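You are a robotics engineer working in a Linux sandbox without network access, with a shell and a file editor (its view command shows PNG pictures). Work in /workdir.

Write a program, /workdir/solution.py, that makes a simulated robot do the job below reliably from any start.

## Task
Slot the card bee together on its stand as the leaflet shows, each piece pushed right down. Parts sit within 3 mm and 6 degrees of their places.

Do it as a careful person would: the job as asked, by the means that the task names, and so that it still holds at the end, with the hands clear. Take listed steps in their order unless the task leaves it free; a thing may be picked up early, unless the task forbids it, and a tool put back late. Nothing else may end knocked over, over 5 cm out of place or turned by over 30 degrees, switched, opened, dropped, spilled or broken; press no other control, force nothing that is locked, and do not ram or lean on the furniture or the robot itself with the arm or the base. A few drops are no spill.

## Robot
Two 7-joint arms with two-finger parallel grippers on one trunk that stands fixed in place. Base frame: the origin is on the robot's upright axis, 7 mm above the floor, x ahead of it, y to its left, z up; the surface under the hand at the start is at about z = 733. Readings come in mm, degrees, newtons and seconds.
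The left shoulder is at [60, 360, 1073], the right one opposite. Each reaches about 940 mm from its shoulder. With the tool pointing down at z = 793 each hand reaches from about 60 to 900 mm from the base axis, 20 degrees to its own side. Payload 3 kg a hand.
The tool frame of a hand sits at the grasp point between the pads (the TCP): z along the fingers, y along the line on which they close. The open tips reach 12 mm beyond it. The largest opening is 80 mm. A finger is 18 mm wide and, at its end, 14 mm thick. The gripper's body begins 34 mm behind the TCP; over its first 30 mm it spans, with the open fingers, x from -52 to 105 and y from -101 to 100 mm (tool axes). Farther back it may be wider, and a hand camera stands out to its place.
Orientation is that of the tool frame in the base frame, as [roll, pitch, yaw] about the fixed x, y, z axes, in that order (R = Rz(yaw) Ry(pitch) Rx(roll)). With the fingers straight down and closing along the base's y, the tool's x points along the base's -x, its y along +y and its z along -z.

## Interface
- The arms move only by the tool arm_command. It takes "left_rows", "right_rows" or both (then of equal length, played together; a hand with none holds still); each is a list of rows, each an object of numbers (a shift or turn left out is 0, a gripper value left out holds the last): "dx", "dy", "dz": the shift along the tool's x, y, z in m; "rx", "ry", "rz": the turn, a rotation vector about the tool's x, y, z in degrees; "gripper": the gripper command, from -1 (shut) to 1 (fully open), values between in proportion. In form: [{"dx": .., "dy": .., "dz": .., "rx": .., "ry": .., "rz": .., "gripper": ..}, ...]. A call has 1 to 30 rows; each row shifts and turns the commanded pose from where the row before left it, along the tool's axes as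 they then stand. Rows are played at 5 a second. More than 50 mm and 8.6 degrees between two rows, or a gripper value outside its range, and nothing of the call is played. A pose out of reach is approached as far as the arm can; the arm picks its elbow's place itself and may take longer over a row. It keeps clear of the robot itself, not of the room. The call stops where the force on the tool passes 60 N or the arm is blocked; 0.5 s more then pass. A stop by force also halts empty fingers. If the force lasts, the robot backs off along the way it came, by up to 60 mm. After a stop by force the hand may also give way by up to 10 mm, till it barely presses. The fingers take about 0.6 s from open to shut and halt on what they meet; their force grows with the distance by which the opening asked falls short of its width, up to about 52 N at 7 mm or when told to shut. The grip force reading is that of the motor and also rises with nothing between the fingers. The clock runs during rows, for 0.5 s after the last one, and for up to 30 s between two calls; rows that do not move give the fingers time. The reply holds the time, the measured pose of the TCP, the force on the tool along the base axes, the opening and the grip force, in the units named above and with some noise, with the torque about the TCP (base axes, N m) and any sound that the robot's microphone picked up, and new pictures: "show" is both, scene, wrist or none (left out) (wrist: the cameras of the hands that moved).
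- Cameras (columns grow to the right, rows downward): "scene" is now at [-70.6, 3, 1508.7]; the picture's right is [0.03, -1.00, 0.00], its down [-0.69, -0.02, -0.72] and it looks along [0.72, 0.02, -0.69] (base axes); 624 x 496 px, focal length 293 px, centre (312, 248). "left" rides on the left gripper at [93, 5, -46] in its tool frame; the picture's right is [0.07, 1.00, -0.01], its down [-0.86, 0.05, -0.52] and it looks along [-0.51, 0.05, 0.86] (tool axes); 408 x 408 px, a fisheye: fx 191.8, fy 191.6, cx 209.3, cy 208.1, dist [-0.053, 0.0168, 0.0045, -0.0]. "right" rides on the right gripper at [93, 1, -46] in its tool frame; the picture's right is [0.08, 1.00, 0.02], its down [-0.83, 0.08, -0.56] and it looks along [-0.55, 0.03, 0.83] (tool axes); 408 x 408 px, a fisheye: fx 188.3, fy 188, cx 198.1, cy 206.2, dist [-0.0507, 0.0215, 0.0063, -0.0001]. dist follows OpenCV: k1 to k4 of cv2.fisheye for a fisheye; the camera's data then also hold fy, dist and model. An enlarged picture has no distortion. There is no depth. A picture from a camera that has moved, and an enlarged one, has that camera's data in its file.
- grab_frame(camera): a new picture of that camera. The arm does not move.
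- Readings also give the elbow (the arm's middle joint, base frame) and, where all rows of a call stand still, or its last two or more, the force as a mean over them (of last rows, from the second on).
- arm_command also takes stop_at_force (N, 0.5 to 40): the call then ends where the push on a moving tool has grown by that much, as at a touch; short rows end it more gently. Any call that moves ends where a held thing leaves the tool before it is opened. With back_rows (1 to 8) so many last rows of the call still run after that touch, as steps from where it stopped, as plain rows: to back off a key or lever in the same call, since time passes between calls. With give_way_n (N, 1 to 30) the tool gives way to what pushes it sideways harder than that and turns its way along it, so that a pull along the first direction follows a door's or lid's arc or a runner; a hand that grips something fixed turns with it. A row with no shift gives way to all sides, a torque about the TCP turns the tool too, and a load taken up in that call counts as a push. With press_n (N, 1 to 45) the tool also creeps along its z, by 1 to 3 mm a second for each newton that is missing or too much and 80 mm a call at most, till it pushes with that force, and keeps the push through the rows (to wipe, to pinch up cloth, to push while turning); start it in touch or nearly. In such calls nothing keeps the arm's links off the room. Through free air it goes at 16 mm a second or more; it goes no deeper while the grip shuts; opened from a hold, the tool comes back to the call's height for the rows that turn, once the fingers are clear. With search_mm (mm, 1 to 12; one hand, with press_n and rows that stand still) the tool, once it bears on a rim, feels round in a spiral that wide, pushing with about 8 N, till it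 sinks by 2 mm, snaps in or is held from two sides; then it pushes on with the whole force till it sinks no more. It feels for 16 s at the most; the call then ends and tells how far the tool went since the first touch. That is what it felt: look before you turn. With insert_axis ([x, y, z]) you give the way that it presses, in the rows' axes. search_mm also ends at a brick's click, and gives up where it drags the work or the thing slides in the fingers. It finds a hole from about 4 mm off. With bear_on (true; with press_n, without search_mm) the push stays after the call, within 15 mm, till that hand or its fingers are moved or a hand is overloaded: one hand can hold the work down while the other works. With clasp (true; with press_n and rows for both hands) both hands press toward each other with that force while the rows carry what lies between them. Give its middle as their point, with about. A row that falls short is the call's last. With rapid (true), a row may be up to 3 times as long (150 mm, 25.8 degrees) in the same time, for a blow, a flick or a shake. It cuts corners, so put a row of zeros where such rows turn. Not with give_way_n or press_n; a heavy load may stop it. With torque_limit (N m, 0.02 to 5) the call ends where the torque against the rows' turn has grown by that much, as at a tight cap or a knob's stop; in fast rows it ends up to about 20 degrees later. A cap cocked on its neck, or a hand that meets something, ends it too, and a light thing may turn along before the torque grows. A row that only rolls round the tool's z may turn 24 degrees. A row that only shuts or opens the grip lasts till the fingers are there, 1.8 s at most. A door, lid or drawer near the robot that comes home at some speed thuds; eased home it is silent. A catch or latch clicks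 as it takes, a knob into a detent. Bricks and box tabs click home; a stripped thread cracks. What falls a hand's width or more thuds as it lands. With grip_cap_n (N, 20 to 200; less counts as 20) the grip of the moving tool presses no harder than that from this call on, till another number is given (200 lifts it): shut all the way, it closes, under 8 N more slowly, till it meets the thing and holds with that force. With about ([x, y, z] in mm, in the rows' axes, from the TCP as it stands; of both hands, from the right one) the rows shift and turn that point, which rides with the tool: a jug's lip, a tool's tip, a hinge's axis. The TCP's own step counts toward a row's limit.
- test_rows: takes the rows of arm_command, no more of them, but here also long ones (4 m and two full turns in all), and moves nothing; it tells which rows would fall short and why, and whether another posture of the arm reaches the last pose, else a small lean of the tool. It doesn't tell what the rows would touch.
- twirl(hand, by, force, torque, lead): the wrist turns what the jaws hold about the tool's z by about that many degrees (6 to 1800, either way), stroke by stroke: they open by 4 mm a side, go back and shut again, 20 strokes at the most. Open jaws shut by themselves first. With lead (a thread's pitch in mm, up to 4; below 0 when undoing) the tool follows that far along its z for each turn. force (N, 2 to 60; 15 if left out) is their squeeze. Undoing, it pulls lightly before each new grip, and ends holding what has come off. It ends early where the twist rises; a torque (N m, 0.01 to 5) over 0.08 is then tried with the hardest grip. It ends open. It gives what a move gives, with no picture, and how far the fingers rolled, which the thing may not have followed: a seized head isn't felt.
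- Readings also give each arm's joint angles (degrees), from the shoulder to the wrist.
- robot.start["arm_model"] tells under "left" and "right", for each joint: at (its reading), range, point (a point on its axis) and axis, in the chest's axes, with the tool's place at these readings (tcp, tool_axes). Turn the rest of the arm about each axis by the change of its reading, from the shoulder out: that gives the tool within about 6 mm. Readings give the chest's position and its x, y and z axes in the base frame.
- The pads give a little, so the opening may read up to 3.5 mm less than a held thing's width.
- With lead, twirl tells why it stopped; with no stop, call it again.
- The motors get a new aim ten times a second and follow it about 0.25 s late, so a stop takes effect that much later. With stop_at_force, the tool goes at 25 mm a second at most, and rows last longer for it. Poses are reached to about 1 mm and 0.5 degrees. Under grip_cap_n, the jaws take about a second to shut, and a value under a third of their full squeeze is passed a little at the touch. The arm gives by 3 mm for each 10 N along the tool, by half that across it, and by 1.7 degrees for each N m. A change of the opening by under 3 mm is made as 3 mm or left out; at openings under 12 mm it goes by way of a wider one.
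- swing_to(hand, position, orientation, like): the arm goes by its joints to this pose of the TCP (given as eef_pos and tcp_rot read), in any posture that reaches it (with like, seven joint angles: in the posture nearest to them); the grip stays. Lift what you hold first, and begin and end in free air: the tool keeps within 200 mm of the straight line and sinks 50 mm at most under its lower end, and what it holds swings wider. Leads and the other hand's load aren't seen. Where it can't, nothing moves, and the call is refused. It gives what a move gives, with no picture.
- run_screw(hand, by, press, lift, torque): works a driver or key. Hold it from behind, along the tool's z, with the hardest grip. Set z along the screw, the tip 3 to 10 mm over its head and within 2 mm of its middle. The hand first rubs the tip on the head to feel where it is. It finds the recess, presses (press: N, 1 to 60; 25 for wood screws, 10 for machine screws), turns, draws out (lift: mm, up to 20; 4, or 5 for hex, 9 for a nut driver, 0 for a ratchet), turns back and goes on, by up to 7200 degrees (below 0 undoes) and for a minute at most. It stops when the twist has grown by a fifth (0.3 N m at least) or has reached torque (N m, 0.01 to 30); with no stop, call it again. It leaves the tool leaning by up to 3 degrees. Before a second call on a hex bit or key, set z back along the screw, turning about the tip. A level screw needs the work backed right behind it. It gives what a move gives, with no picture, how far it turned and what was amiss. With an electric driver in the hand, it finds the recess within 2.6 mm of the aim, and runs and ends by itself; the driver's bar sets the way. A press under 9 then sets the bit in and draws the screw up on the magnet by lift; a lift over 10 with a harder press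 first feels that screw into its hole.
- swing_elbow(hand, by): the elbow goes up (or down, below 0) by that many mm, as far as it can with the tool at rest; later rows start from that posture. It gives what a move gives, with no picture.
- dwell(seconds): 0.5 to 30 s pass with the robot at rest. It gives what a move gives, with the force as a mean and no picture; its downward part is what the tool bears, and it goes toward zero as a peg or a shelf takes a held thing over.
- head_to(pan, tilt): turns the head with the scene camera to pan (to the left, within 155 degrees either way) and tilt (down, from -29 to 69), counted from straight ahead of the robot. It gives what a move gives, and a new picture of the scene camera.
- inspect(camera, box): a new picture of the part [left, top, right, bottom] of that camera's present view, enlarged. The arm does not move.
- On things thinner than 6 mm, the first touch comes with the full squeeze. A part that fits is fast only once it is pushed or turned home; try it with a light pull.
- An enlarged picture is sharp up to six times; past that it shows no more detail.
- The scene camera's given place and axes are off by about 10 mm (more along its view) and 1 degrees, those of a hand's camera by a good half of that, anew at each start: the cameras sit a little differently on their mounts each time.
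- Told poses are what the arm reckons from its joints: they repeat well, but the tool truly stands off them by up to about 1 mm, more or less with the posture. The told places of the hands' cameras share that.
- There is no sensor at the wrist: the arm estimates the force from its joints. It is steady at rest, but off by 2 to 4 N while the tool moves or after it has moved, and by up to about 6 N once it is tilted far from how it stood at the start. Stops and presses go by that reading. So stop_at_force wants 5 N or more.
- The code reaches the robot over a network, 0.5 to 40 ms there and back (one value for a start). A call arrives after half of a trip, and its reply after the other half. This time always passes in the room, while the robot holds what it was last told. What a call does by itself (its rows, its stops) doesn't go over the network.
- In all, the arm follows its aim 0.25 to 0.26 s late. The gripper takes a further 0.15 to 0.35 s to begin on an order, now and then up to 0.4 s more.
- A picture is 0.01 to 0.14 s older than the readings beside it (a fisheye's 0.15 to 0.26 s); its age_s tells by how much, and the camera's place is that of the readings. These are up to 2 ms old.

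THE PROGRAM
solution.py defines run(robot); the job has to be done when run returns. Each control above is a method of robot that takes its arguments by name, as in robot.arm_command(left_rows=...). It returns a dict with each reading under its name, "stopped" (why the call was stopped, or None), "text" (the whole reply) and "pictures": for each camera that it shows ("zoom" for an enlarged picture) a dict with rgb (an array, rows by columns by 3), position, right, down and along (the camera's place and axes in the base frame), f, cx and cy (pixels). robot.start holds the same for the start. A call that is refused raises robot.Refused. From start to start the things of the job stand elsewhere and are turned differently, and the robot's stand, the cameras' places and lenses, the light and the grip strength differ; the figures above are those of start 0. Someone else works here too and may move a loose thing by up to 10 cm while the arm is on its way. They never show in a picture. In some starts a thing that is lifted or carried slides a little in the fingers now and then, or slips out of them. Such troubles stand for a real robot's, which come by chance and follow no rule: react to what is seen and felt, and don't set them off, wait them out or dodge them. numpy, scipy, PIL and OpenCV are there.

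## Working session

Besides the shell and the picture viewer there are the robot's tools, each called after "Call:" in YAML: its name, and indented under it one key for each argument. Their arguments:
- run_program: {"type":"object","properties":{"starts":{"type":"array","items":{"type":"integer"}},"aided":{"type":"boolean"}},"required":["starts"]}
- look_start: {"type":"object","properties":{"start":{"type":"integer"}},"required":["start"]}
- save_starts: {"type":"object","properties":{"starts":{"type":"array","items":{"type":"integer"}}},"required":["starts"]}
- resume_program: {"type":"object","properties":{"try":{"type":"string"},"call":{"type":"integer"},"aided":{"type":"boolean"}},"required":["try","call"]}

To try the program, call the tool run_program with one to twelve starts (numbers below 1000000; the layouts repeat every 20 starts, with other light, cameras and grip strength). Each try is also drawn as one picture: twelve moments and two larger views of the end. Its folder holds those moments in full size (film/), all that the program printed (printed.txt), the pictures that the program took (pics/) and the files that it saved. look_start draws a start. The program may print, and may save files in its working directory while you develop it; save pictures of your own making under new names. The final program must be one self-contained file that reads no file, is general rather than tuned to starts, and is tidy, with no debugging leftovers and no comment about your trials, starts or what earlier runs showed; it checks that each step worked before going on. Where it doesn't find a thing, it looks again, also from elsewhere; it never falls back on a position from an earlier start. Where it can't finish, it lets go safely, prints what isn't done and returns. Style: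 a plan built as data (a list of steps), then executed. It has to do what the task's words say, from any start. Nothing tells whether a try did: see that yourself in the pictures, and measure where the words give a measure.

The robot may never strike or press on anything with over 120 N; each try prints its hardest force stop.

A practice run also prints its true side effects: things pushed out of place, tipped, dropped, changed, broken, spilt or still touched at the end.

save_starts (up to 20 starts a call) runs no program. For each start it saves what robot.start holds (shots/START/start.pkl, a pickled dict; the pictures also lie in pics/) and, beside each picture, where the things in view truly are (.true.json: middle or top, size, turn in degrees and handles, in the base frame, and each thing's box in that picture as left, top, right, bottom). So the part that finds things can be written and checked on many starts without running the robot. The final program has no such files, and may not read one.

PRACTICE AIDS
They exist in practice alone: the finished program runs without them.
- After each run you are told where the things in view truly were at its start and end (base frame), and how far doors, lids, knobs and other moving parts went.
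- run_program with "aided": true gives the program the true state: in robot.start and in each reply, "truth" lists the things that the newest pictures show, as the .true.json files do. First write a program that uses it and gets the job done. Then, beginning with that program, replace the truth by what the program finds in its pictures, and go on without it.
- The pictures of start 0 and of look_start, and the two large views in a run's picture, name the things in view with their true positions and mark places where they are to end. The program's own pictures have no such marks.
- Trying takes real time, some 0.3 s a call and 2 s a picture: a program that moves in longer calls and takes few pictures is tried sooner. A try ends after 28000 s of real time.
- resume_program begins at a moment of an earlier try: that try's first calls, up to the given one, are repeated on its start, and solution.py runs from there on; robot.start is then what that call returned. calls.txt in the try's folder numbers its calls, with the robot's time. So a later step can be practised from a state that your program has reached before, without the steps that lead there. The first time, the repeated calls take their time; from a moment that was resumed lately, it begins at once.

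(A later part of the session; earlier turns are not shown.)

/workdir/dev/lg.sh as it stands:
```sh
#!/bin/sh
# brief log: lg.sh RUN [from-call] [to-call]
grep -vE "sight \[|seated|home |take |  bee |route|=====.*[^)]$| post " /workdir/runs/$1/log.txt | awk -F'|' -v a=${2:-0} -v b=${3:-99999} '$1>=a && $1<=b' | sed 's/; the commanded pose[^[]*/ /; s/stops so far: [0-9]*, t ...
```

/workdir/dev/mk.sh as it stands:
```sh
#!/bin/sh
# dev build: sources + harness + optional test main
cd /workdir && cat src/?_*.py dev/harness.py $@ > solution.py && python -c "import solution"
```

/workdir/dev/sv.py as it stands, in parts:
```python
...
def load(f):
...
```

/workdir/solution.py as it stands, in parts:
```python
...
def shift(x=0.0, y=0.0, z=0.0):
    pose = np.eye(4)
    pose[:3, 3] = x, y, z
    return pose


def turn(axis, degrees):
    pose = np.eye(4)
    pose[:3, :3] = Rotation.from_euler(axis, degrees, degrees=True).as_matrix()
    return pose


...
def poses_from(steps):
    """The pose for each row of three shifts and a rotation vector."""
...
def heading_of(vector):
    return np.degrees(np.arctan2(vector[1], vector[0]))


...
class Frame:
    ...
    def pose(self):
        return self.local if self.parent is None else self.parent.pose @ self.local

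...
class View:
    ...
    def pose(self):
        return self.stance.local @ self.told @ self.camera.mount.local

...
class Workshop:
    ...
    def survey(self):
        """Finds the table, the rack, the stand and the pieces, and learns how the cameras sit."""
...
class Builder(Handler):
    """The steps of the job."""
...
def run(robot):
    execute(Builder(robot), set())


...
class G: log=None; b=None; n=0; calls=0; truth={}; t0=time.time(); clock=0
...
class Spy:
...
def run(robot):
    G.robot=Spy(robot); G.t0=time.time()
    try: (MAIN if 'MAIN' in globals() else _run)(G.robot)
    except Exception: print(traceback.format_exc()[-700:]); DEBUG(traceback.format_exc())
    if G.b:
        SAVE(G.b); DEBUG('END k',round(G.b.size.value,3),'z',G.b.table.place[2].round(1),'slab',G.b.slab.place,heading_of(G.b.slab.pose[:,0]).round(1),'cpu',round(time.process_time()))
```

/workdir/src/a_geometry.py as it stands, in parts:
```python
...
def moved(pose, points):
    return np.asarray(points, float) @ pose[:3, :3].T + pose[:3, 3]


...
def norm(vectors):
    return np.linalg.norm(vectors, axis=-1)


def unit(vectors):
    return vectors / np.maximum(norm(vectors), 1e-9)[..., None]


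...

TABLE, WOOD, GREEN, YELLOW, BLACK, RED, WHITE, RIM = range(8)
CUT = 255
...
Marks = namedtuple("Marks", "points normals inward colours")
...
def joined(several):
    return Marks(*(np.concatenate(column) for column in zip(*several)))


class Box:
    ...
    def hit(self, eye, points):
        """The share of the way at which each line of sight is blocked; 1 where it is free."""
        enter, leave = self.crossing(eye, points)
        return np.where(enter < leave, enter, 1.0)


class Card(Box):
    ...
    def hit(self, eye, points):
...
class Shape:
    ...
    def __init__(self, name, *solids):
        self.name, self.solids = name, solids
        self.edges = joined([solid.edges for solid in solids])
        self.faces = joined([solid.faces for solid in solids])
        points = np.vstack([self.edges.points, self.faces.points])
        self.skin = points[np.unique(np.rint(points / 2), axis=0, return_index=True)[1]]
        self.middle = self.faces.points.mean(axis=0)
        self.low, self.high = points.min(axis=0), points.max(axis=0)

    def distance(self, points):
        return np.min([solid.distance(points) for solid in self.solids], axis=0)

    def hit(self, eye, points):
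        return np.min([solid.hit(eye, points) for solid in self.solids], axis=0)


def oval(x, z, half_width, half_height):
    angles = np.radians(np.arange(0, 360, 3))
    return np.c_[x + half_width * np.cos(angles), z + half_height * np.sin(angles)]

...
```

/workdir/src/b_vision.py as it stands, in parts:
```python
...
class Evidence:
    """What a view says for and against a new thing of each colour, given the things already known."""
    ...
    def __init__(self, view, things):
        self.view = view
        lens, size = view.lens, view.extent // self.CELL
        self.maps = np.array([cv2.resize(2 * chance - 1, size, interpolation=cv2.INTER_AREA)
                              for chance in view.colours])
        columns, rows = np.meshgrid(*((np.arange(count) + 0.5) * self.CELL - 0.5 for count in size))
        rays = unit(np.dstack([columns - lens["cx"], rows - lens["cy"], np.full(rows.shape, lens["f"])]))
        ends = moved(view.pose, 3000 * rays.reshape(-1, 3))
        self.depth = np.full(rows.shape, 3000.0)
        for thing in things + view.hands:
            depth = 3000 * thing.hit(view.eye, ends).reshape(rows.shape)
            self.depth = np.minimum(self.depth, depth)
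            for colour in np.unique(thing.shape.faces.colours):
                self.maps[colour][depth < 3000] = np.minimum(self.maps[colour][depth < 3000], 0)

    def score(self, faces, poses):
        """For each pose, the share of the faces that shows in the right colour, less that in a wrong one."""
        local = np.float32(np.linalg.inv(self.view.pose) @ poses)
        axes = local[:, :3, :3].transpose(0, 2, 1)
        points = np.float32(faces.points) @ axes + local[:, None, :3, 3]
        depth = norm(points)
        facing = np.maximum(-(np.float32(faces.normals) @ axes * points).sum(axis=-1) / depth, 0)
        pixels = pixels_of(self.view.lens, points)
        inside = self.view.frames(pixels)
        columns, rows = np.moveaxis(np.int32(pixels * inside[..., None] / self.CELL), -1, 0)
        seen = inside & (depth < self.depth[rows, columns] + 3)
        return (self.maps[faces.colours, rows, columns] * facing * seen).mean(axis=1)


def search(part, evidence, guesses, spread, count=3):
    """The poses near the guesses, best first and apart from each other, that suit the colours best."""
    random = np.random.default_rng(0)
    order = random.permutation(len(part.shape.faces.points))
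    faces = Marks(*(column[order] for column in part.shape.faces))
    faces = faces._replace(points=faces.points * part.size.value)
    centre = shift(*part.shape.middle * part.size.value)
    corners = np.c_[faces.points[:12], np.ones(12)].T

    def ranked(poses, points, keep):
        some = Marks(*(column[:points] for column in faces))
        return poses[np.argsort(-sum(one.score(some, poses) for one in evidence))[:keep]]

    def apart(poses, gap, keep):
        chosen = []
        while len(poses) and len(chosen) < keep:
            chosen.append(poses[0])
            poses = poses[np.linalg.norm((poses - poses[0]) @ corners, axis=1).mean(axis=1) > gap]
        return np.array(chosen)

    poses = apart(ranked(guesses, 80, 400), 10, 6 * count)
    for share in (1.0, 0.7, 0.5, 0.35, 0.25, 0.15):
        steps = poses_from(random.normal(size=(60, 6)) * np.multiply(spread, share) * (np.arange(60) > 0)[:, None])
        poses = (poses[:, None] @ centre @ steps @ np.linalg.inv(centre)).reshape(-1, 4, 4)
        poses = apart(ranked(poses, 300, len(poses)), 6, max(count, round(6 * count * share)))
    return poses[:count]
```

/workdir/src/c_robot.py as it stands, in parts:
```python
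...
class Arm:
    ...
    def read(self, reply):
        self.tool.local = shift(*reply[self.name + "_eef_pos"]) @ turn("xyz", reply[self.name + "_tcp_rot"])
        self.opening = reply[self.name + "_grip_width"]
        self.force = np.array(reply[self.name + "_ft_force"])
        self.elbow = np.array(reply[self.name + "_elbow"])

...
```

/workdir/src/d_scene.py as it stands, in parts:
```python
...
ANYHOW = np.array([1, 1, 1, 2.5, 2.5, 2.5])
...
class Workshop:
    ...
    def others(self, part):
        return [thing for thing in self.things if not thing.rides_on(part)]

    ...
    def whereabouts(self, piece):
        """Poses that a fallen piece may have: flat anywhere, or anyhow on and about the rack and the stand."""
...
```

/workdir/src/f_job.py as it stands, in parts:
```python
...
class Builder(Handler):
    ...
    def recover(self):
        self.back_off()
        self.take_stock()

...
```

```bash
cd /workdir && cat src/f_job.py
```

```text
# ---------------------------------------------------------------------------- building the bee

# A place in the bee: the kind of piece, the kind it is slotted onto, and where and how turned it sits there.
Joint = namedtuple("Joint", "shape host x z heading")
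BEE_HEADING = -65.0
BEE_OUTLINE = np.array([(-103, 0, 0), (99, 0, 0), *itertools.product((-75, 0, 70), (-45, 45), [0])])


class Builder(Handler):
    """The steps of the job."""

    def __init__(self, robot):
        super().__init__(robot)
        self.rack_drawn = np.zeros(3)
        self.site = None
        self.vantage = Frame()
        self.mounted = {}

    # -- setting out the work

    def best_layout(self):
        """How far to slide the rack, and a site for the stand, so that all is in reach and has room."""
        outline = BEE_OUTLINE * self.size.value
        sites = self.table.pose @ table_poses(range(320, 760, 10), range(-400, 200, 10), [BEE_HEADING])
        outlines = swept(sites, outline)
        usable = ((self.arm.distance_to(outlines[:, 2:]).max(axis=1) < REACH)
                  & (self.off_rack(outlines + self.rack_drawn).min(axis=1) > 15))
        sites, outlines = sites[usable], outlines[usable]
        holders = self.rack.outside([(x, y + 10, 0) for _, x, y, *_ in STOCK])
        options = []
        for slide in itertools.product(range(0, -200, -20), range(0, 440, 20), [0]):
            if self.arm.distance_to(holders + slide).max() < REACH:
                gaps = self.off_rack(outlines - slide).min(axis=1)
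                costs = (np.maximum(0, 260 - self.inland(sites[:, :3, 3])) + np.maximum(0, 130 - gaps) + 999 * (gaps < 85)
                         + 999 * (sites[:, 1, 3] > self.rack.place[1] + slide[1] - 250)
                         + (80 + 0.15 * norm(slide)) * any(slide)
                         + 3 * max(0, self.arm.distance_to(holders + slide).max() - REACH + 15))
                options.append((costs.min(), slide, np.argmin(costs)))
        cost, slide, index = min(options, default=(999, 0, 0))
        if cost >= 999:
            raise Trouble("there is no room to build")
        return np.array(slide), sites[index]

    def slide_rack(self, slide, pace):
        """Slides the rack by the free strip along its front."""
        def presses():
            for x, lean in itertools.product((52, 7, -38), (10, 15, 20)):
                tips = self.rack.outside((x, -107, 8))
                yield pointing_down(tips, heading_of(-self.rack.pose[:, 1])) @ turn("y", -lean) @ shift(z=-TIP)

        stock, home = self.riders(self.rack)[1:], self.rack.place
        press = max(presses(), key=lambda pose: (self.arm.reaches(pose) and self.arm.reaches(shift(*slide) @ pose),
                                                 min(self.hand_clearance([pose], 76, stock)[0],
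                                                     *self.hand_clearance([shift(*slide) @ pose], 76, self.others(self.rack)))))
        DEBUG('slide rack', slide, hand_tilt(press), self.hand_clearance([press], 76, stock))
        self.drag(self.arm, self.rack, press, [shift(*slide) @ press], 76, force=14, pace=pace)
        self.rack_drawn += self.rack.place - home
        self.park(self.arm)
        home = self.rack.place
        self.refind(self.rack)
        self.rack_drawn += self.rack.place - home

    def make_room(self):
        """Slides the rack if its pieces are out of reach or leave no good site for the stand."""
        self.park(self.helper)
        for _ in range(3):
            slide, self.site = self.best_layout()
            if not slide.any():
                return
            self.slide_rack(slide, pace=2)
        raise Trouble("the rack does not slide")

    def return_rack(self):
        for _ in range(3):
            if norm(self.rack_drawn) < 25:
                return
            self.park(self.helper)
            self.slide_rack(-self.rack_drawn * (1 - 10 / norm(self.rack_drawn)), pace=8)
        raise Trouble("the rack does not slide")

    def set_stand(self):
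        """Carries the stand by its block to the site."""
        arm, site = self.helper, self.site
        if self.stand.pose[:3, 0] @ site[:3, 0] < 0:
            self.stand.local = self.stand.local @ turn("z", 180)
        holds = [pointing_down((0, 0, 32 * self.size.value - 1), side) for side in (0, 180)]
        hold = min(holds, key=lambda hold: max(abs(arm.wrist_turn(pose @ hold)) for pose in (self.stand.pose, site)))
        self.park(self.arm)
        arm.grip(55)
        self.travel(arm, shift(z=70) @ self.stand.pose @ hold)
        view = self.look(arm, self.stand.middle, 75)
        self.fit([self.stand], [view], {self.stand: 2 * ON_TABLE, view.stance: ARM_ERROR}, 6)
        if self.belief(self.stand, [view]) < SEEN:
            raise Trouble("the stand is not where it was")
        if not arm.move(self.stand.pose @ hold, pace=5, stop_at_force=10):
            raise Trouble("the fingers met something above the stand")
        arm.grip(0)
        if not 20 < arm.opening < 34:
            raise Trouble("the stand's block is not between the fingers")
        halfway = poses_along(self.stand.pose, site, norm(site[:3, 3] - self.stand.place) / 2 + 1, 360)[0]
        detour = max(0, 100 - self.off_rack(np.linspace(self.stand.place, site[:3, 3], 9)[2:]).min()) * self.rack.pose[:3, 0]
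        carried = (arm.move(shift(z=4) @ arm.tool.pose, pace=2)
                   and arm.move(*(shift(z=4) @ pose @ hold for pose in (shift(*2 * detour) @ halfway, site)), pace=20, twist=5))
        arm.move(shift(z=(site @ hold)[2, 3] - arm.tool.place[2]) @ arm.tool.pose, pace=2, stop_at_force=10)
        stood = arm.tool.pose @ np.linalg.inv(hold)
        self.stand.local = shift(*stood[:2, 3]) @ turn("z", heading_of(stood[:, 0]))
        arm.grip(80)
        if not carried:
            raise Trouble("the stand did not get to its site")
        self.post_helper()

    def post_helper(self):
        """Puts the right hand where its camera sees the faces of all the bee's pieces."""
        aim = self.stand.place + 75 * UP
        post = self.lookout(self.helper, aim, heading_of(self.stand.pose[:, 0]) - 45, 420, 0.55)
        if np.abs(step_between(self.helper.tool.pose, post)).max() > 40:
            self.helper.grip(80)
            self.travel(self.helper, post)
            self.helper.play([{}])
            self.vantage = Frame()
            view = self.watch(self.stand.place + 45 * UP)
            self.fit(self.riders(self.stand), [view], {self.vantage: 3 * ARM_ERROR, self.stand: ON_TABLE}, 10, 600)
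            DEBUG('post', self.vantage.place, self.belief(self.stand, [view]), views=[view])
            if self.belief(self.stand, [view]) < SEEN:
                raise Trouble("the stand is not where it was")

    def watch(self, target):
        view = self.look(self.helper, target, 95)
        view.stance = self.vantage
        return view

    # -- slotting a piece in

    def host_of(self, joint):
        return next(part for part in (self.stand, *self.mounted.values()) if part.shape is joint.host)

    def seats_of(self, joint):
        """Where the joint's piece belongs; all but the body are the same either way round."""
        seat = self.host_of(joint).pose @ shift(*np.multiply((joint.x, 0, joint.z), self.size.value))
        return [seat @ turn("z", joint.heading + flip) for flip in ((0,) if joint.shape is BODY else (0, 180))]

    def seat_of(self, joint, piece):
        return max(self.seats_of(joint), key=lambda seat: seat[:3, 0] @ piece.pose[:3, 0])

    def misfit(self, joint, piece):
        return step_between(self.seat_of(joint, piece), piece.pose)

    def lead_of(self, joint):
        """How far above its seat the piece begins to enter."""
        skin = joint.host.skin
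        mouth = skin[norm(skin[:, :2] - (joint.x, 0)) < 7, 2].max()
        return (mouth - joint.z - joint.shape.low[2]) * self.size.value

    def is_in_slot(self, joint, piece):
        miss = self.misfit(joint, piece)
        return piece in self.things and norm(miss[:2]) < 10 and abs(miss[2]) < self.lead_of(joint) - 5 and norm(miss[3:]) < 25

    def is_seated(self, joint):
        miss = self.misfit(joint, self.mounted[joint])
        return norm(miss[:2]) < 2 and miss[2] < 1.3 and norm(miss[3:]) < 3.5

    def sight_joint(self, joint, piece):
        """Measures the held piece against its slot, with the cameras of both hands."""
        host = self.host_of(joint)
        mouth = self.seat_of(joint, piece)[:3, 3] + (self.lead_of(joint) + piece.shape.low[2] * self.size.value) * UP
        views = [self.watch(mouth), self.look(self.arm, mouth, 75)]
        bee = [part for part in self.things if host.rides_on(part)]
        b = [self.stand.pose, piece.local, host.local, self.vantage.place]  # DEBUG
        self.fit(self.riders(self.stand), views, {self.stand: 2 * ON_TABLE, self.vantage: ARM_ERROR}, 7, 400)
        if self.try_poses(piece, views[:1], [piece.pose], 4 * IN_PLANE) < SURE:
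            self.find(piece, views[:1], scatter(piece.pose, 20 * IN_PLANE, 5000), 3 * IN_PLANE)
        self.fit(bee + [piece], views, {**{part: PLAY for part in bee}, self.stand: (1, 1, 0.3, 0, 0, 0.5),
                                        piece: (1, 0.2, 1, 0.4, 1, 0.4), self.vantage: ARM_ERROR}, 2.5, 100)
        DEBUG('sight', step_between(b[0], self.stand.pose), step_between(b[1], piece.local), step_between(b[2], host.local), self.vantage.place - b[3], [round(self.belief(p, [v]), 2) for p in (host, piece) for v in views], views=views)
        for part in (host, piece):
            if self.belief(part, views) < 0.6:
                raise Trouble(f"the {part.shape.name} is not where it should be")

    def above_seat(self, joint, piece, height):
        return self.seat_of(joint, piece) @ shift(z=height) @ np.linalg.inv(piece.local)

    def bring(self, joint, piece):
        """Carries the held piece to above its slot, clear of what is built so far."""
        top = max(thing.skin[:, 2].max() for thing in self.riders(self.stand))
        seats = self.seats_of(joint)
        tools = [seat @ np.linalg.inv(piece.local) for seat in seats]
        tool = max(tools, key=lambda tool: (self.arm.reaches(tool), self.merit_of(piece, tool, CARD) > -np.inf, -tool[0, 0]))
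        self.carry(piece, shift(z=top + 22 - seats[0][2, 3] - piece.shape.low[2] * self.size.value) @ tool)

    def slot_in(self, joint, piece):
        """Lowers the held piece into its slot."""
        arm, lead = self.arm, self.lead_of(joint)
        self.sight_joint(joint, piece)
        arm.go(self.above_seat(joint, piece, self.misfit(joint, piece)[2]), pace=8, twist=4)
        for _ in range(4):
            arm.move(self.above_seat(joint, piece, lead + 4), pace=5, stop_at_force=8)
            self.check_grip(piece)
            self.sight_joint(joint, piece)
            arm.settle(self.above_seat(joint, piece, lead + 2))
            if arm.move(self.above_seat(joint, piece, lead - 10), pace=2, stop_at_force=7):
                return
            self.check_grip(piece)
        raise Trouble(f"the {piece.shape.name} does not go into its slot")

    def check_grip(self, piece):
        if not self.holding():
            raise Trouble(f"the {piece.shape.name} slipped out of the fingers")

    def push_home(self, joint, piece):
        """Pushes the held piece right down in its slot and lets go of it."""
        arm = self.arm
        arm.move(self.above_seat(joint, piece, 2.5), pace=4, twist=2, stop_at_force=9)
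        if self.misfit(joint, piece)[2] < 5:
            arm.settle(self.above_seat(joint, piece, 1.5), (0.4, 0.3, 1.0))
        free = arm.move(self.above_seat(joint, piece, -1.2), pace=1.5, stop_at_force=8)
        DEBUG('home', free, self.misfit(joint, piece), arm.force, arm.opening)
        self.check_grip(piece)
        piece.put(piece.pose, self.host_of(joint))
        self.mounted[joint] = piece
        arm.grip(RELEASE_OPENING)
        arm.go(arm.tool.pose @ shift(z=-26), pace=4)

    def sight_bee(self, views, pieces):
        bee = self.riders(self.stand)
        stances = {view.stance: ARM_ERROR for view in views[:-1]}
        self.fit(bee, views, {self.stand: 1.5 * ON_TABLE, **stances}, 5, 200)
        for piece in pieces:
            self.fit([piece], views, {piece: (1, 1, 2, 2, 2, 4)}, 6, 400)
        self.fit(bee, views, {**{part: PLAY for part in bee}, self.stand: (1, 1, 0.3, 0, 0, 0.5), **stances}, 2, 1)

    def true_up(self, joint):
        """Looks whether the piece sits right down and square, and sets it right if not."""
        piece = self.mounted[joint]
        for _ in range(4):
            pose = min((piece.pose @ hold for hold in self.holds_on(piece, [0])),
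                       key=lambda pose: (not self.arm.reaches(pose), pose[0, 0]))
            own = self.look_aslant(piece, pose)
            views = [self.watch(piece.middle), own]
            self.sight_bee(views, [piece])
            DEBUG('seated', self.misfit(joint, piece), [round(self.belief(p, views), 2) for p in self.riders(self.stand)], views=views)
            if self.belief(piece, views) < 0.6:
                self.lose(piece)
                raise Trouble(f"the {piece.shape.name} is not in its place")
            if self.is_seated(joint):
                return
            hold = self.best_hold(piece, [self.seat_of(joint, piece)])
            if hold is None:
                break
            self.take(piece, hold)
            self.push_home(joint, piece)
        raise Trouble(f"the {piece.shape.name} does not sit true")

    def piece_for(self, joint):
        """The piece to use: the one in hand, one that has fallen on or by the bee, else the handiest."""
        spare = [piece for piece in self.pieces if piece.shape is joint.shape and piece not in self.mounted.values()]
        return max(spare, key=lambda piece: (
            piece is self.held, piece in self.things, self.is_in_slot(joint, piece), self.off_bee(piece.middle) == 0,
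            self.best_hold(piece, self.seats_of(joint)) is not None))

    def mount(self, joint):
        piece = self.mounted.get(joint) or self.piece_for(joint)
        self.post_helper()
        if piece is not self.held and self.is_in_slot(joint, piece):
            piece.put(piece.pose, self.host_of(joint))
            self.mounted[joint] = piece
        else:
            if piece is not self.held:
                self.fetch(piece, self.seats_of(joint))
                self.post_helper()
            self.bring(joint, piece)
            self.slot_in(joint, piece)
            self.push_home(joint, piece)
        self.true_up(joint)

    def inspect_bee(self):
        """Looks the whole bee over from three sides and sets right what has shifted."""
        self.post_helper()
        for _ in range(3):
            aim = self.mounted[PLAN[3].joint].middle + 15 * UP
            views = [self.look_from(self.arm, aim, heading, 260, 125) for heading in (95, 165)]
            views.insert(0, self.watch(aim))
            self.sight_bee(views, [piece for piece in self.mounted.values() if self.riders(piece) == [piece]])
            for joint, piece in self.mounted.items():
                DEBUG('  bee', piece.shape.name, self.misfit(joint, piece), round(self.belief(piece, views), 2))
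            DEBUG('inspected', views=views)
            if min(self.belief(piece, views) for piece in self.mounted.values()) < 0.55:
                raise Trouble("a piece of the bee is not in its place")
            crooked = [joint for joint in self.mounted if not self.is_seated(joint)]
            if not crooked:
                return
            for joint in crooked:
                self.true_up(joint)
        raise Trouble("the bee does not sit true")

    # -- after a mishap

    def lose(self, piece):
        for rider in self.riders(piece):
            super().lose(rider)
        self.mounted = {joint: piece for joint, piece in self.mounted.items() if piece in self.things}

    def back_off(self):
        """Frees both hands from the work; a piece that is still held stays in the fingers."""
        self.arm.play([{}])
        if self.held and not self.holding():
            self.lose(self.held)
        for arm in self.arms:
            if arm is self.helper:
                arm.grip(80)
            if arm.tool.place[2] < self.table.place[2] + 200:
                way = -arm.tool.pose[:3, 2] + (UP if self.held else 0)
                arm.move(shift(*45 * unit(way)) @ arm.tool.pose, pace=6)

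    def recover(self):
        self.back_off()
        self.take_stock()

    def clear_hands(self):
        self.back_off()
        if self.held:
            self.lay_down(self.held)
        for arm in self.arms:
            self.park(arm)


Step = namedtuple("Step", "title action joint", defaults=[None])
PLAN = [
    Step("find the things", Builder.survey),
    Step("bring the rack within reach", Builder.make_room),
    Step("set out the stand", Builder.set_stand),
    Step("body into the stand", Builder.mount, Joint(BODY, STAND, 12, 75, 0)),
    Step("large disc onto the middle", Builder.mount, Joint(LARGE_DISC, BODY, 0, 0, 90)),
    Step("front yellow disc", Builder.mount, Joint(YELLOW_DISC, BODY, -24, 0, 90)),
    Step("rear yellow disc", Builder.mount, Joint(YELLOW_DISC, BODY, 24, 0, 90)),
    Step("front small disc", Builder.mount, Joint(SMALL_DISC, BODY, -48, 0, 90)),
    Step("rear small disc", Builder.mount, Joint(SMALL_DISC, BODY, 48, 0, 90)),
    Step("feelers onto the head", Builder.mount, Joint(FEELERS, BODY, -88, 12, 90)),
    Step("check what the wings will cover", Builder.inspect_bee),
    Step("far wing", Builder.mount, Joint(WING, LARGE_DISC, 17, 22, 90)),
    Step("near wing", Builder.mount, Joint(WING, LARGE_DISC, -17, 22, 90)),
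    Step("slide the rack back", Builder.return_rack),
    Step("check the whole bee", Builder.inspect_bee),
    Step("hands clear", Builder.clear_hands),
]
TRIES = 6


def run(robot):
    execute(Builder(robot), set())


def execute(builder, done):
    robot, failures, troubled = builder.robot, Counter(), False

    def open_steps():
        return [step for step in PLAN if step not in done or (step.joint and step.joint not in builder.mounted)]

    while open_steps() and max(failures.values(), default=0) < TRIES:
        step = open_steps()[0]
        try:
            STEP(builder, step.title, done, troubled)
            if troubled and done:
                builder.recover()
            else:
                step.action(builder, *filter(None, [step.joint]))
                done.add(step)
            troubled = False
        except (Trouble, robot.Refused) as trouble:
            print(f"{step.title}: {trouble}")
            DEBUG('TROUBLE', trouble)
            failures[step] += 1
            troubled = True
    if open_steps():
        print("Not done:", "; ".join(step.title for step in open_steps()[:-1]))
        try:
            builder.clear_hands()
        except (Trouble, robot.Refused) as trouble:
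            print("The hands could not be cleared:", trouble)
```

```bash
cd /workdir && cat runs/015_start13/log.txt | head -8 | cut -c1-200; ls runs/015_start13/pics | head -40 | tr '\n' ' '; cat dev/ld.py dev/truths.py dev/sv.py
```

```text
0|0s ===== find the things 
35|60s survey [0.18, 0.85] [d001]
35|60s TROUBLE the views of the rack and the stand do not agree
35|60s ===== find the things (recover)
69|110s survey [0.16, 0.85, 0.67] [d002]
69|110s TROUBLE the views of the rack and the stand do not agree
69|110s ===== find the things (recover)
103|161s survey [0.17, 0.9, 0.31] [d003]
000_left.json 000_left.png 000_right.json 000_right.png 000_scene.json 000_scene.png 003_scene.json 003_scene.png 004_zoom.json 004_zoom.png 005_zoom.json 005_zoom.png 006_zoom.json 006_zoom.png 007_zoom.json 007_zoom.png 008_zoom.json 008_zoom.png 011_zoom.json 011_zoom.png 015_zoom.json 015_zoom.png 016_zoom.json 016_zoom.png 019_zoom.json 019_zoom.png 023_zoom.json 023_zoom.png 024_zoom.json 024_zoom.png 027_zoom.json 027_zoom.png 032_zoom.json 032_zoom.png 036_zoom.json 036_zoom.png 039_zoom.json 039_zoom.png 042_scene.json 042_scene.png import glob, pickle, sys, time
for f in sorted(glob.glob('/workdir/src/[a-b]_*.py')): exec(compile(open(f).read(), f, 'exec'))
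np.set_printoptions(precision=2, suppress=True, linewidth=170)
def tool_pose(r,h):
    T=shift(*r[h+'_eef_pos']); T[:3,:3]=Rotation.from_euler('xyz',r[h+'_tcp_rot'],degrees=True).as_matrix(); return T
def hands_of(r, own):
    o=[]
    for h in ('left','right'):
        T=tool_pose(r,h); w=r[h+'_grip_width']
        o+=[Part(FINGER,local=T@turn('z',a)@shift(y=w/2)) for a in (0,180)]
        if h!=own: o.append(Part(PALM,local=T))
    return o
def draw(view, parts, things, sc=2, hands=True):
    im=cv2.resize(view.lens['rgb'],None,fx=sc,fy=sc,interpolation=cv2.INTER_CUBIC)
    im=np.uint8(255*(im/255.)**0.8)
    for p in parts:
        m=match_edges(p,view,things+(view.hands if hands else []),0)
        ok=((np.abs(m.offsets)<np.maximum(1.3,.4*norm(m.gains))[:,None])*m.strengths).max(axis=1,initial=0)>0.2
        for (u,v),o in zip((view.pixels(m.points)+.5)*sc-.5,ok):
            cv2.circle(im,(int(u*16),int(v*16)),12,(0,255,255) if o else (255,0,255),-1,cv2.LINE_AA,4)
    return im
def show(ims, cols, name='m'):
    h=max(i.shape[0] for i in ims); w=max(i.shape[1] for i in ims)
    W=np.zeros((h*((len(ims)+cols-1)//cols),w*cols,3),np.uint8)
    for k,i in enumerate(ims): W[k//cols*h:k//cols*h+i.shape[0],k%cols*w:k%cols*w+i.shape[1]]=i
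    cv2.imwrite(f'/workdir/pics/{name}.png',W[...,::-1])
import json,pickle,os,numpy as np
def truth(s):
    T={}
    for c in ('scene','left','right'):
        for t in json.load(open(f'/workdir/shots/{s}/pics/000_{c}.true.json'))['things']:
            T[(t['name'],tuple(t.get('centre',[])))]=t
    return list(T.values())
STARTS=sorted((int(x) for x in os.listdir('/workdir/shots')),key=lambda s:(s%20,s))
if __name__=='__main__':
  for s in STARTS:
    T=truth(s)
    rk=[t for t in T if t['name']=='bee parts rack'][0]; st=[t for t in T if t['name']=='bee stand'][0]
    k=rk['size'][0]/280
    a=np.radians(rk['yaw']);R=np.array([[np.cos(a),-np.sin(a)],[np.sin(a),np.cos(a)]])
    o=f"{s:3d} k{k:.2f} rk{rk['centre'][0]:.0f},{rk['centre'][1]:.0f},{rk['yaw']:.0f} z{rk['foot_top_z'][0]:.0f} st{st['centre'][0]:.0f},{st['centre'][1]:.0f},{st['yaw']:.0f}|"
    for t in T:
        if 'card' in t['name']:
            q=R.T@(np.array(t['centre'][:2])-rk['centre'][:2])/k
            o+=f" {t['name'].replace('card ','')[0]}{q[0]:.0f},{q[1]:.0f},{(t['yaw']-rk['yaw']+90)%360-90:.0f}"+(f"T{t['tilt']}" if t['tilt'] else '')
    print(o)
from ld import *
def grid(xs,ys,yaws,z):
    g=np.array(list(itertools.product(xs,ys,yaws)),float)
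    return poses_from(np.c_[g[:,:2],np.full(len(g),z),np.zeros((len(g),2)),g[:,2]])
def load(f):
    s=int(f.split('start')[1].split('/')[0]); L=pickle.load(open(f,'rb')); st=pickle.load(open(f'../shots/{s}/start.pkl','rb'))
    cams={c:Camera() for c in ('scene','left','right')}
    P=grid(range(420,800,15),range(-450,450,15),[0],738)[:,:3,3]
    for c in cams:
        v=View(L[0]['pic'] if c=='scene' else st['pictures'][c],cams[c],Frame(),hands_of(L[0]['read'] if c=='scene' else st,c))
        cams[c].table_tint=np.median(sample(v.tints(),v.pixels(P[v.shows(P,v.hands)])),axis=0)
    stances={}; V=[]
    for l in L:
        key=(l['hand'],)+tuple(np.rint(l['pic']['position']/20))
        v=View(l['pic'],cams[l['hand']],stances.setdefault(key,Frame()),hands_of(l['read'],l['hand'])); v.tag=l['tag']; v.name=l['hand']; v.read=l['read']; V.append(v)
    T={}
    for l in L:
        for t in l['truth'] or []: T[t['name'],tuple(t['centre'])]=t
    return s,cams,V,list(T.values())
if __name__=='__main__':
  ims=[]; out={}
  for f in sorted(glob.glob('../runs/012*/log.pkl')):
    s,cams,V,T=load(f); t0=time.time()
    k=Size(); table=Frame(local=shift(z=738)); stand=Part(STAND,k,table); rack=Part(RACK,k,table)
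    ev=[Evidence(V[0],[])]
    rack.put(search(rack,ev,grid(range(480,860,20),range(-400,400,20),range(-130,-49,10),738),[10,10,0,0,0,5],1)[0],table)
    ev=[Evidence(V[0],[rack])]
    stand.put(search(stand,ev,grid(range(430,860,15),range(-500,500,15),range(-180,0,20),738),[8,8,0,0,0,10],1)[0],table)
    tr={t['name']:t for t in T}
    def rep(): return np.r_[stand.place[:2]-tr['bee stand']['centre'][:2],heading_of(stand.pose[:,0])-tr['bee stand']['yaw'],table.place[2]-tr['bee stand']['foot_top_z'][0], 100*(k.value-tr['card bee body']['size'][0]/202)]
    r0=rep()
    fit([(rack,V[1])],{rack:[10,10,0,0,0,3],k:.05},[rack],25,600)
    fit([(stand,V[2])],{stand:[8,8,0,0,0,5]},[stand],20,600)
    W=[v for v in V if v.tag in('rack','stand')]
    S=[(p,v) for v in W for p in (rack,stand)]
    for h in ('left','right'):
        for st in {v.stance for v in W if v.name==h}:
            fit([(p,v) for p,v in S if v.stance is st],{st:[12,12,12,0,0,0]},[rack,stand],35,1000)
    r1=rep(); print([v.stance.place.round() for v in W[2:]])
    print(s,r0,r1,np.array([agreement(rack if v.tag=='rack' else stand,[v],[rack,stand]) for v in W]),round(time.time()-t0,1))
    ims+=[draw(v,[rack,stand],[rack,stand],1.3 if v.name!='scene' else .85) for v in W]
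  show(ims[:9],3)
```

View /workdir/pics/m.png

```text
read_image /workdir/pics/m.png failed: ret.returncode=1, ret.stderr=b'convert: the picture is 4227x560 pixels; each side may be at most 4096\n'
```

```bash
cd /workdir && python dev/mont.py pics/m.png 2 1 runs/015_start13/pics/004_zoom.png runs/015_start13/pics/005_zoom.png runs/015_start13/pics/027_zoom.png runs/015_start13/pics/032_zoom.png; cat runs/015_start13/pics/004_zoom.json; cat dev/mont.py
```

```text
{"position": [-75.1, 0.0, 1501.7], "right": [0.0, -1.0, 0.0], "down": [-0.7424, 0.0, -0.6699], "along": [0.6699, 0.0, -0.7424], "f": 570.2, "cx": 290.2, "cy": 250.7, "age_s": 0.044}import sys
from PIL import Image
out=sys.argv[1]; cols=int(sys.argv[2]); sc=float(sys.argv[3]); fs=sys.argv[4:]
ims=[Image.open(f).convert('RGB') for f in fs]
ims=[i.resize((int(i.width*sc),int(i.height*sc)),Image.LANCZOS) for i in ims]
w=max(i.width for i in ims);h=max(i.height for i in ims)
W=Image.new('RGB',(cols*w,((len(ims)+cols-1)//cols)*h))
for k,i in enumerate(ims): W.paste(i,((k%cols)*w,(k//cols)*h))
W.save(out)
```

View /workdir/pics/m.png

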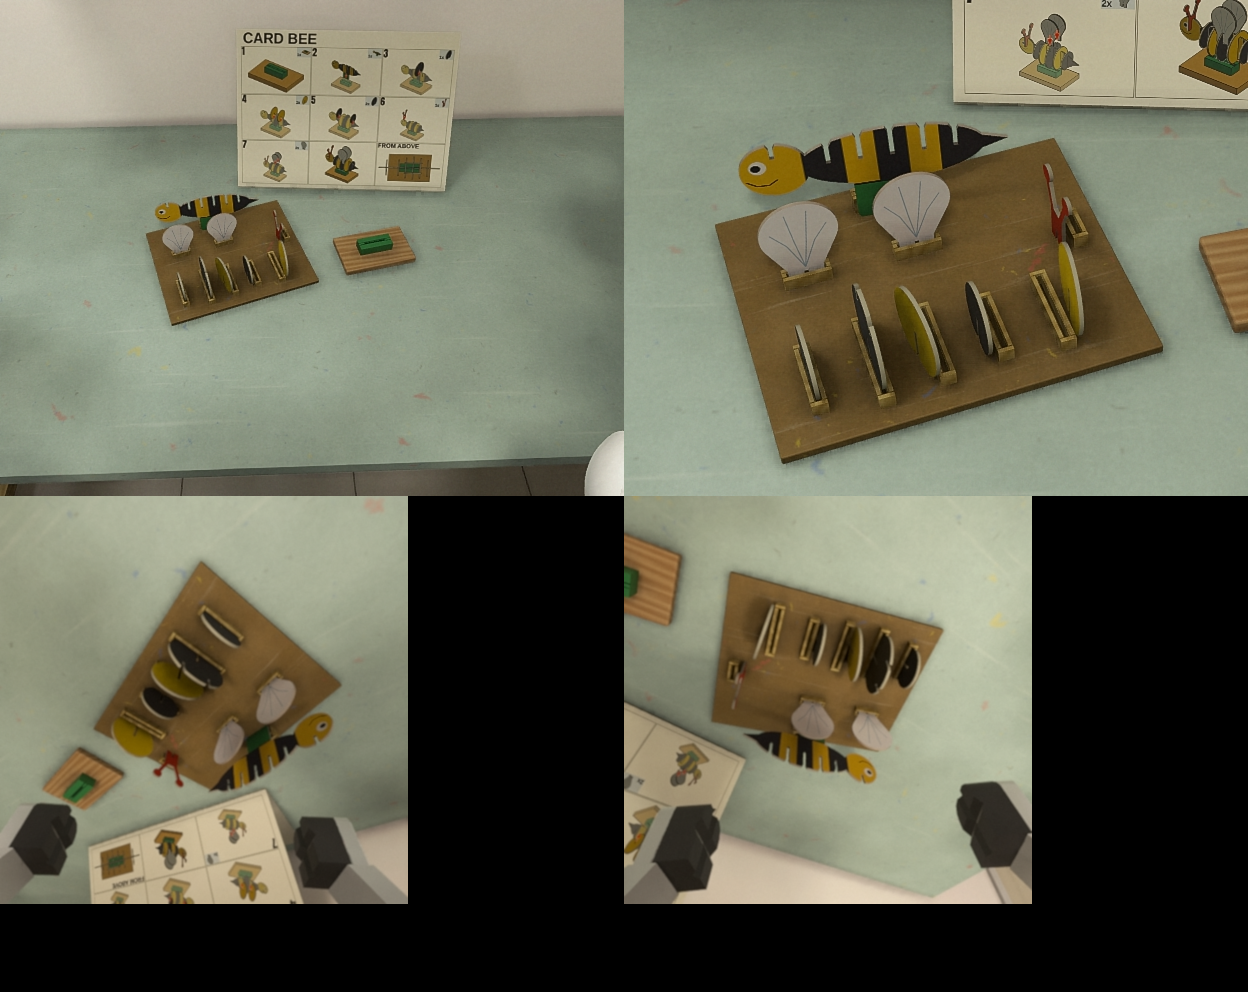

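```bash
cd /workdir && cat > dev/replay.py <<'EOF'
"""offline: kinematic fake robot that hands out a run's zoom pictures in order"""
import sys, glob, json, pickle, os
sys.path.insert(0,'/workdir')
import solution as S
from solution import *
class Fake:
    class Refused(Exception): pass
    def __init__(s, run, first=0, arms=None):
        n=int(run.split('start')[1].split('_')[0]); s.dir=f'/workdir/runs/{run}/pics'
        f=f'/workdir/shots/{n}/start.pkl'
        s.start=pickle.load(open(f if os.path.exists(f) else f'/workdir/runs/{run}/start.pkl','rb'))
        s.r={k:v for k,v in s.start.items() if k!='pictures'}
        s.T={h:shift(*s.r[h+'_eef_pos'])@turn('xyz',s.r[h+'_tcp_rot']) for h in ('left','right')}
        s.seek(first)
    def seek(s,first): s.files=[f for f in sorted(glob.glob(s.dir+'/*_zoom.png'),key=lambda f:int(os.path.basename(f).split('_')[0])) if int(os.path.basename(f).split('_')[0])>=first]
    def pic(s,f):
        d=json.load(open(f[:-3]+'json')); d['rgb']=cv2.imread(f)[...,::-1].copy(); return d
    def reply(s,**k):
        for h,T in s.T.items():
            s.r[h+'_eef_pos']=T[:3,3].tolist(); s.r[h+'_tcp_rot']=Rotation.from_matrix(T[:3,:3]).as_euler('xyz',degrees=True).tolist()
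        return dict(s.r,stopped=None,text='',**k)
    def arm_command(s,**k):
        for h in s.T:
            for r in k.get(h+'_rows',[]):
                s.T[h]=s.T[h]@poses_from([r.get(a,0)*m for a,m in zip(('dx','dy','dz','rx','ry','rz'),(1000,1000,1000,1,1,1))])
                if 'gripper' in r: s.r[h+'_grip_width']=max(2.5,(r['gripper']+1)*40)
        return s.reply()
    def test_rows(s,**k): return s.reply()
    def head_to(s,**k): return s.reply(pictures={'scene':s.pic(sorted(glob.glob(s.dir+'/*_scene.png'))[1])})
    def inspect(s,**k): return s.reply(pictures={'zoom':s.pic(s.files.pop(0))})
def state(run,call):
    f=Fake(run,call+1); S.G.robot=S.Spy(f); S.G.calls=call
    class U(S._U):
        def find_class(s,m,n):
            return getattr(S,n) if hasattr(S,n) and not m.startswith(('numpy','itertools','builtins')) else super().find_class(m,n)
    b=Builder.__new__(Builder); b.__dict__.update(Builder(S.G.robot).__dict__); b.__dict__.update(U(open(f'/workdir/runs/{run}/state{call}.pkl','rb')).load()); S.G.b=b
    for a in b.arms: f.T[a.name]=a.tool.pose; f.r[a.name+'_grip_width']=a.opening; f.r[a.name+'_elbow']=a.elbow
    return b,f
os.makedirs('/workdir/tmp',exist_ok=True); os.chdir('/workdir/tmp'); S.G.log=sys.stdout
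EOF
cat > /tmp/t1.py <<'EOF'
import sys; sys.path.insert(0,'/workdir/dev')
from replay import *
f=Fake('015_start13'); b=Builder(f); S.G.b=b
for name in ('spot_rack_and_stand','measure_stand','find','align_scene_camera'):
    def wrap(fn,name=name):
        def g(*a,**k):
            r=fn(*a,**k); print(name,b.rack.place,heading_of(b.rack.pose[:,0]).round(1),b.stand.place,round(b.size.value,3), r if name=='find' else ''); 
            if name=='align_scene_camera': sys.exit()
            return r
        return g
    setattr(b,name,wrap(getattr(b,name)))
b.survey()
EOF
dev/mk.sh && python /tmp/t1.py; python dev/truths.py | grep '^ 13' | cut -c1-60
```

```text
spot_rack_and_stand [606.2 103.  738. ] -136.4 [ 612.2 -151.9  738. ] 1.0 
measure_stand [606.2 103.  731.9] -136.4 [ 631.4 -160.4  731.9] 0.942 
find [627.7  90.5 731.9] -138.9 [ 631.4 -160.4  731.9] 0.942 0.18285931178765943
align_scene_camera [628.4  89.1 731.9] -138.5 [ 631.4 -160.4  731.9] 0.94 
 13 k0.94 rk616,103,-70 z732 st629,-161,-76| b-14,84,-8 s-10Traceback (most recent call last):
  File "/workdir/dev/truths.py", line 12, in <module>
    rk=[t for t in T if t['name']=='bee parts rack'][0]; st=[t for t in T if t['name']=='bee stand'][0]
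       ~~~~~~~~~~~~~~~~~~~~~~~~~~~~~~~~~~~~~~~~~~~~~^^^
IndexError: list index out of range
```

```bash
cd /workdir && python - <<'EOF'
import re
p='src/a_geometry.py'; s=open(p).read()
s=s.replace('''        self.low, self.high = points.min(axis=0), points.max(axis=0)

    def distance(self, points):
        return np.min(''','''        self.low, self.high = points.min(axis=0), points.max(axis=0)
        self.radius = norm(self.high - self.low) / 2

    def halo(self):
        """Marks just outside the broad faces of the first solid, where its colours should have ended."""
        plate = self.solids[0]
        halo = plate.edges._replace(points=plate.edges.points - 7 * plate.edges.inward, colours=plate.edges.colours + NOT)
        keep = (plate.distance(halo.points) > 6) & (halo.normals[:, np.argmin(plate.high - plate.low)] != 0)
        return Marks(*(column[keep] for column in halo))

    def distance(self, points):
        return np.min(''')
s=s.replace("WHITE, RIM = range(8)","WHITE, RIM, NOT = range(9)")
open(p,'w').write(s)
p='src/b_vision.py'; s=open(p).read()
old=s[s.index("        self.maps = np.array([cv2.resize(2 * chance"):s.index("    def score(self, faces, poses):")]
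new='''        chances = np.array([cv2.resize(chance, size, interpolation=cv2.INTER_AREA) for chance in view.colours])
        self.maps = np.vstack([2 * chances - 1, -2 * chances])
        columns, rows = np.meshgrid(*((np.arange(count) + 0.5) * self.CELL - 0.5 for count in size))
        rays = unit(np.dstack([columns - lens["cx"], rows - lens["cy"], np.full(rows.shape, lens["f"])]))
        ends = moved(view.pose, 3000 * rays.reshape(-1, 3))
        self.depth = np.full(rows.shape, 3000.0)
        for thing in things + view.hands:
            depth = 3000 * thing.hit(view.eye, ends).reshape(rows.shape)
            self.depth, covered = np.minimum(self.depth, depth), depth < 3000
            for colour in np.unique(thing.shape.faces.colours):
                self.maps[colour][covered] = np.minimum(self.maps[colour][covered], 0)
                self.maps[NOT + colour][covered] = 0

'''
s=s.replace(old,new)
s=s.replace('''    order = random.permutation(len(part.shape.faces.points))
    faces = Marks(*(column[order] for column in part.shape.faces))
''','''    faces = joined([part.shape.faces, part.shape.halo()])
    order = random.permutation(len(faces.points))
    faces = Marks(*(column[order] for column in faces))
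''')
open(p,'w').write(s)
EOF
dev/mk.sh && python /tmp/t1.py; dev/lg.sh 015_start29 | grep -E "seek|TROU|=====" | cut -c1-150; ls runs/015_start29/*.pkl runs/015_start4/*.pkl | sed 's/.*state//' | tr '\n' ' '
```

```text
spot_rack_and_stand [581.2 128.6 738. ] -63.2 [ 611.6 -151.3  738. ] 1.0 
measure_stand [581.2 128.6 731.5] -63.2 [ 631.6 -160.2  731.5] 0.944 
find [618.3 102.4 731.5] -69.9 [ 631.6 -160.2  731.5] 0.944 0.6051463
align_scene_camera [618.5 102.5 731.5] -69.8 [ 631.6 -160.2  731.5] 0.946 
69|119s TROUBLE the left arm was stopped on its way
69|119s ===== body into the stand (recover)
103|166s seek body [ 345. -680.3 789.2] [ 327.8 -711.1 799.7] [0.89, 0.26, 0.38] 0.10633309 [d008]
111|188s seek body [ 270.5 -636.7 786.5] [ 274.9 -657.8 765.3] [0.82, -0.43, 0.38] 0.017813945 [d009]
114|192s TROUBLE the body was not found
114|192s ===== body into the stand (recover)
145|237s seek body [ 232.2 -688.6 784.7] [ 202.7 -707.3 776.7] [0.71, -0.52, 0.48] 0.04756989 [d013]
153|260s seek body [ 320.7 -629.8 777.6] [ 310.5 -653.3 783.3] [0.88, 0.29, 0.38] 0.037912168 [d014]
156|263s TROUBLE the body was not found
156|263s ===== body into the stand (recover)
187|307s seek body [ 466.6 -698.8 767.8] [ 438. -713.3 756.1] [0.9, 0.3, 0.32] 0.012449846 [d018]
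195|331s seek body [ 257.3 -633.8 785.8] [ 244.6 -656.3 815.6] [0.7, -0.6, 0.39] 0.020926608 [d019]
198|334s TROUBLE the body was not found
198|334s ===== body into the stand (recover)
229|383s seek body [ 451.2 -230.2 794.1] [ 437.6 -224. 814.7] [0.91, 0.42, 0.01] 0.8526605 [d023]
430|715s TROUBLE the left arm was stopped on its way
430|715s ===== far wing (recover)
457|762s seek wing [923.9 41.2 774. ] [913.2 25.7 796.7] [-0.81, -0.01, 0.59] 0.28871125 [d054]
465|785s seek wing [862.2 -70.2 772.2] [863.9 -51.9 753.2] [-0.52, -0.2, 0.83] 0.26224372 [d055]
499|865s TROUBLE the wing was not found
499|865s ===== near wing (recover)
525|910s seek wing [891.5 39.8 792.9] [918.4 15.8 798.1] [-0.81, 0.01, 0.59] 0.3429287 [d063]
526|923s seek wing [939. 30.9 780. ] [937.3 25.5 781.1] [-0.82, -0.02, 0.58] 0.27708194 [d064]
529|926s TROUBLE the wing was not found
529|926s ===== near wing (recover)
553|967s seek wing [887.2 40.2 780.8] [918. 16.1 797.8] [-0.81, -0.03, 0.58] 0.3578555 [d068]
554|980s seek wing [946.5 27.9 762. ] [946.4 25.2 774.9] [-0.81, -0.03, 0.58] 0.26398697 [d069]
557|984s TROUBLE the wing was not found
557|984s ===== near wing (recover)
588|1036s seek wing [879.8 42. 781.7] [877.3 26.5 814.3] [-0.76, 0.15, 0.63] 0.24541906 [d073]
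596|1059s seek wing [853.1 -51.3 782.6] [882.1 -45.9 755.4] [-0.71, -0.09, 0.69] 0.21356356 [d074]
599|1064s TROUBLE the wing was not found
599|1064s ===== near wing (recover)
623|1103s seek wing [895.2 39.2 791.8] [913.1 17. 801.5] [-0.81, -0.04, 0.58] 0.3591896 [d078]
624|1117s seek wing [953.6 27.7 772.5] [941.6 25.6 778.2] [-0.82, -0.03, 0.57] 0.25713688 [d079]
627|1120s TROUBLE the wing was not found
627|1120s ===== near wing (recover)
651|1159s seek wing [917.9 40.7 780.4] [926.2 24.1 776.2] [-0.83, -0.01, 0.55] 0.39688268 [d083]
659|1180s seek wing [855.1 -73.1 777.5] [849.8 -59. 776.2] [-0.61, -0.09, 0.79] 0.21560457 [d084]
662|1184s TROUBLE the wing was not found
0.pkl 111.pkl 114.pkl 153.pkl 156.pkl 195.pkl 198.pkl 229.pkl 235.pkl 264.pkl 292.pkl 322.pkl 35.pkl 350.pkl 36.pkl 380.pkl 414.pkl 421.pkl 430.pkl 465.pkl 48.pkl 499.pkl 526.pkl 529.pkl 554.pkl 557.pkl 596.pkl 599.pkl 624.pkl 627.pkl 659.pkl 664.pkl 69.pkl 0.pkl 103.pkl 129.pkl 164.pkl 193.pkl 223.pkl 232.pkl 266.pkl 296.pkl 327.pkl 35.pkl 357.pkl 364.pkl 373.pkl 407.pkl 440.pkl 483.pkl 518.pkl 567.pkl 58.pkl 595.pkl 598.pkl 623.pkl 626.pkl 658.pkl 661.pkl 686.pkl 691.pkl 70.pkl 91.pkl 
```

```bash
cd /workdir && cat > /tmp/t2.py <<'EOF'
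import sys; sys.path.insert(0,'/workdir/dev')
from replay import *
import time
run,call=sys.argv[1],int(sys.argv[2])
b,f=state(run,call)
def seek(piece,views):
    t=time.time()
    evidence = [Evidence(view, b.others(piece)) for view in views]
    g=b.whereabouts(piece)
    rough=search(piece,evidence,g,6*ANYHOW,5)
    F=joined([piece.shape.faces,piece.shape.halo()]); F=F._replace(points=F.points*b.size.value)
    for r in rough: print(moved(r,piece.shape.middle*b.size.value), r[:3,1].round(1), [round(float(e.score(F,r[None])[0]),2) for e in evidence])
    print(time.time()-t, len(g))
    ims=[cv2.resize(v.lens['rgb'],(int(v.extent[0]*330/v.extent[1]),330)) for v in views]
    rows=[np.hstack(ims[i:i+3]) for i in (0,3,6)]; W=max(r.shape[1] for r in rows)
    cv2.imwrite(f'/workdir/pics/m{call}.png',np.vstack([np.pad(r,((0,0),(0,W-r.shape[1]),(0,0))) for r in rows])[...,::-1])
b.seek=seek
b.arm.opening=0; f.r['left_grip_width']=0
b.recover()
EOF
(python /tmp/t2.py 015_start29 430 & python /tmp/t2.py 015_start29 69 > /tmp/o2; wait; cat /tmp/o2; python /tmp/t2.py 015_start4 567) 2>&1 | cut -c1-160
```

```text
Traceback (most recent call last):
  File "/tmp/t2.py", line 19, in <module>
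    b.recover()
    ~~~~~~~~~^^
  File "/workdir/solution.py", line 1799, in recover
    self.take_stock()
    ~~~~~~~~~~~~~~~^^
  File "/workdir/solution.py", line 1109, in take_stock
    views = self.refind(self.stand)
  File "/workdir/solution.py", line 1057, in refind
    raise Trouble(f"the {base.shape.name} was not found again")
solution.Trouble: the stand was not found again
Traceback (most recent call last):
  File "/tmp/t2.py", line 19, in <module>
    b.recover()
    ~~~~~~~~~^^
  File "/workdir/solution.py", line 1799, in recover
    self.take_stock()
    ~~~~~~~~~~~~~~~^^
  File "/workdir/solution.py", line 1109, in take_stock
    views = self.refind(self.stand)
  File "/workdir/solution.py", line 1057, in refind
    raise Trouble(f"the {base.shape.name} was not found again")
solution.Trouble: the stand was not found again
Traceback (most recent call last):
  File "/tmp/t2.py", line 19, in <module>
    b.recover()
    ~~~~~~~~~^^
  File "/workdir/solution.py", line 1799, in recover
    self.take_stock()
    ~~~~~~~~~~~~~~~^^
  File "/workdir/solution.py", line 1109, in take_stock
    views = self.refind(self.stand)
  File "/workdir/solution.py", line 1057, in refind
    raise Trouble(f"the {base.shape.name} was not found again")
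solution.Trouble: the stand was not found again
```

```bash
cd /workdir && sed -n '1,8p;66,76p' runs/015_start29/calls.txt | cut -c1-140; grep -c inspect runs/015_start29/calls.txt; ls runs/015_start29/pics/*_zoom.png | wc -l
```

```text
1 2.1 s arm_command
2 4.3 s arm_command
3 5.4 s head_to
4 5.4 s inspect
5 6.4 s inspect
6 6.5 s inspect
7 6.7 s inspect
8 6.8 s inspect
66 98.5 s arm_command
67 99.2 s arm_command
68 100.0 s arm_command
69 100.3 s arm_command
70 101.1 s arm_command
71 103.2 s arm_command
72 108.9 s arm_command
73 111.4 s arm_command
74 111.4 s inspect
75 111.6 s inspect
76 114.0 s arm_command
247
247
```

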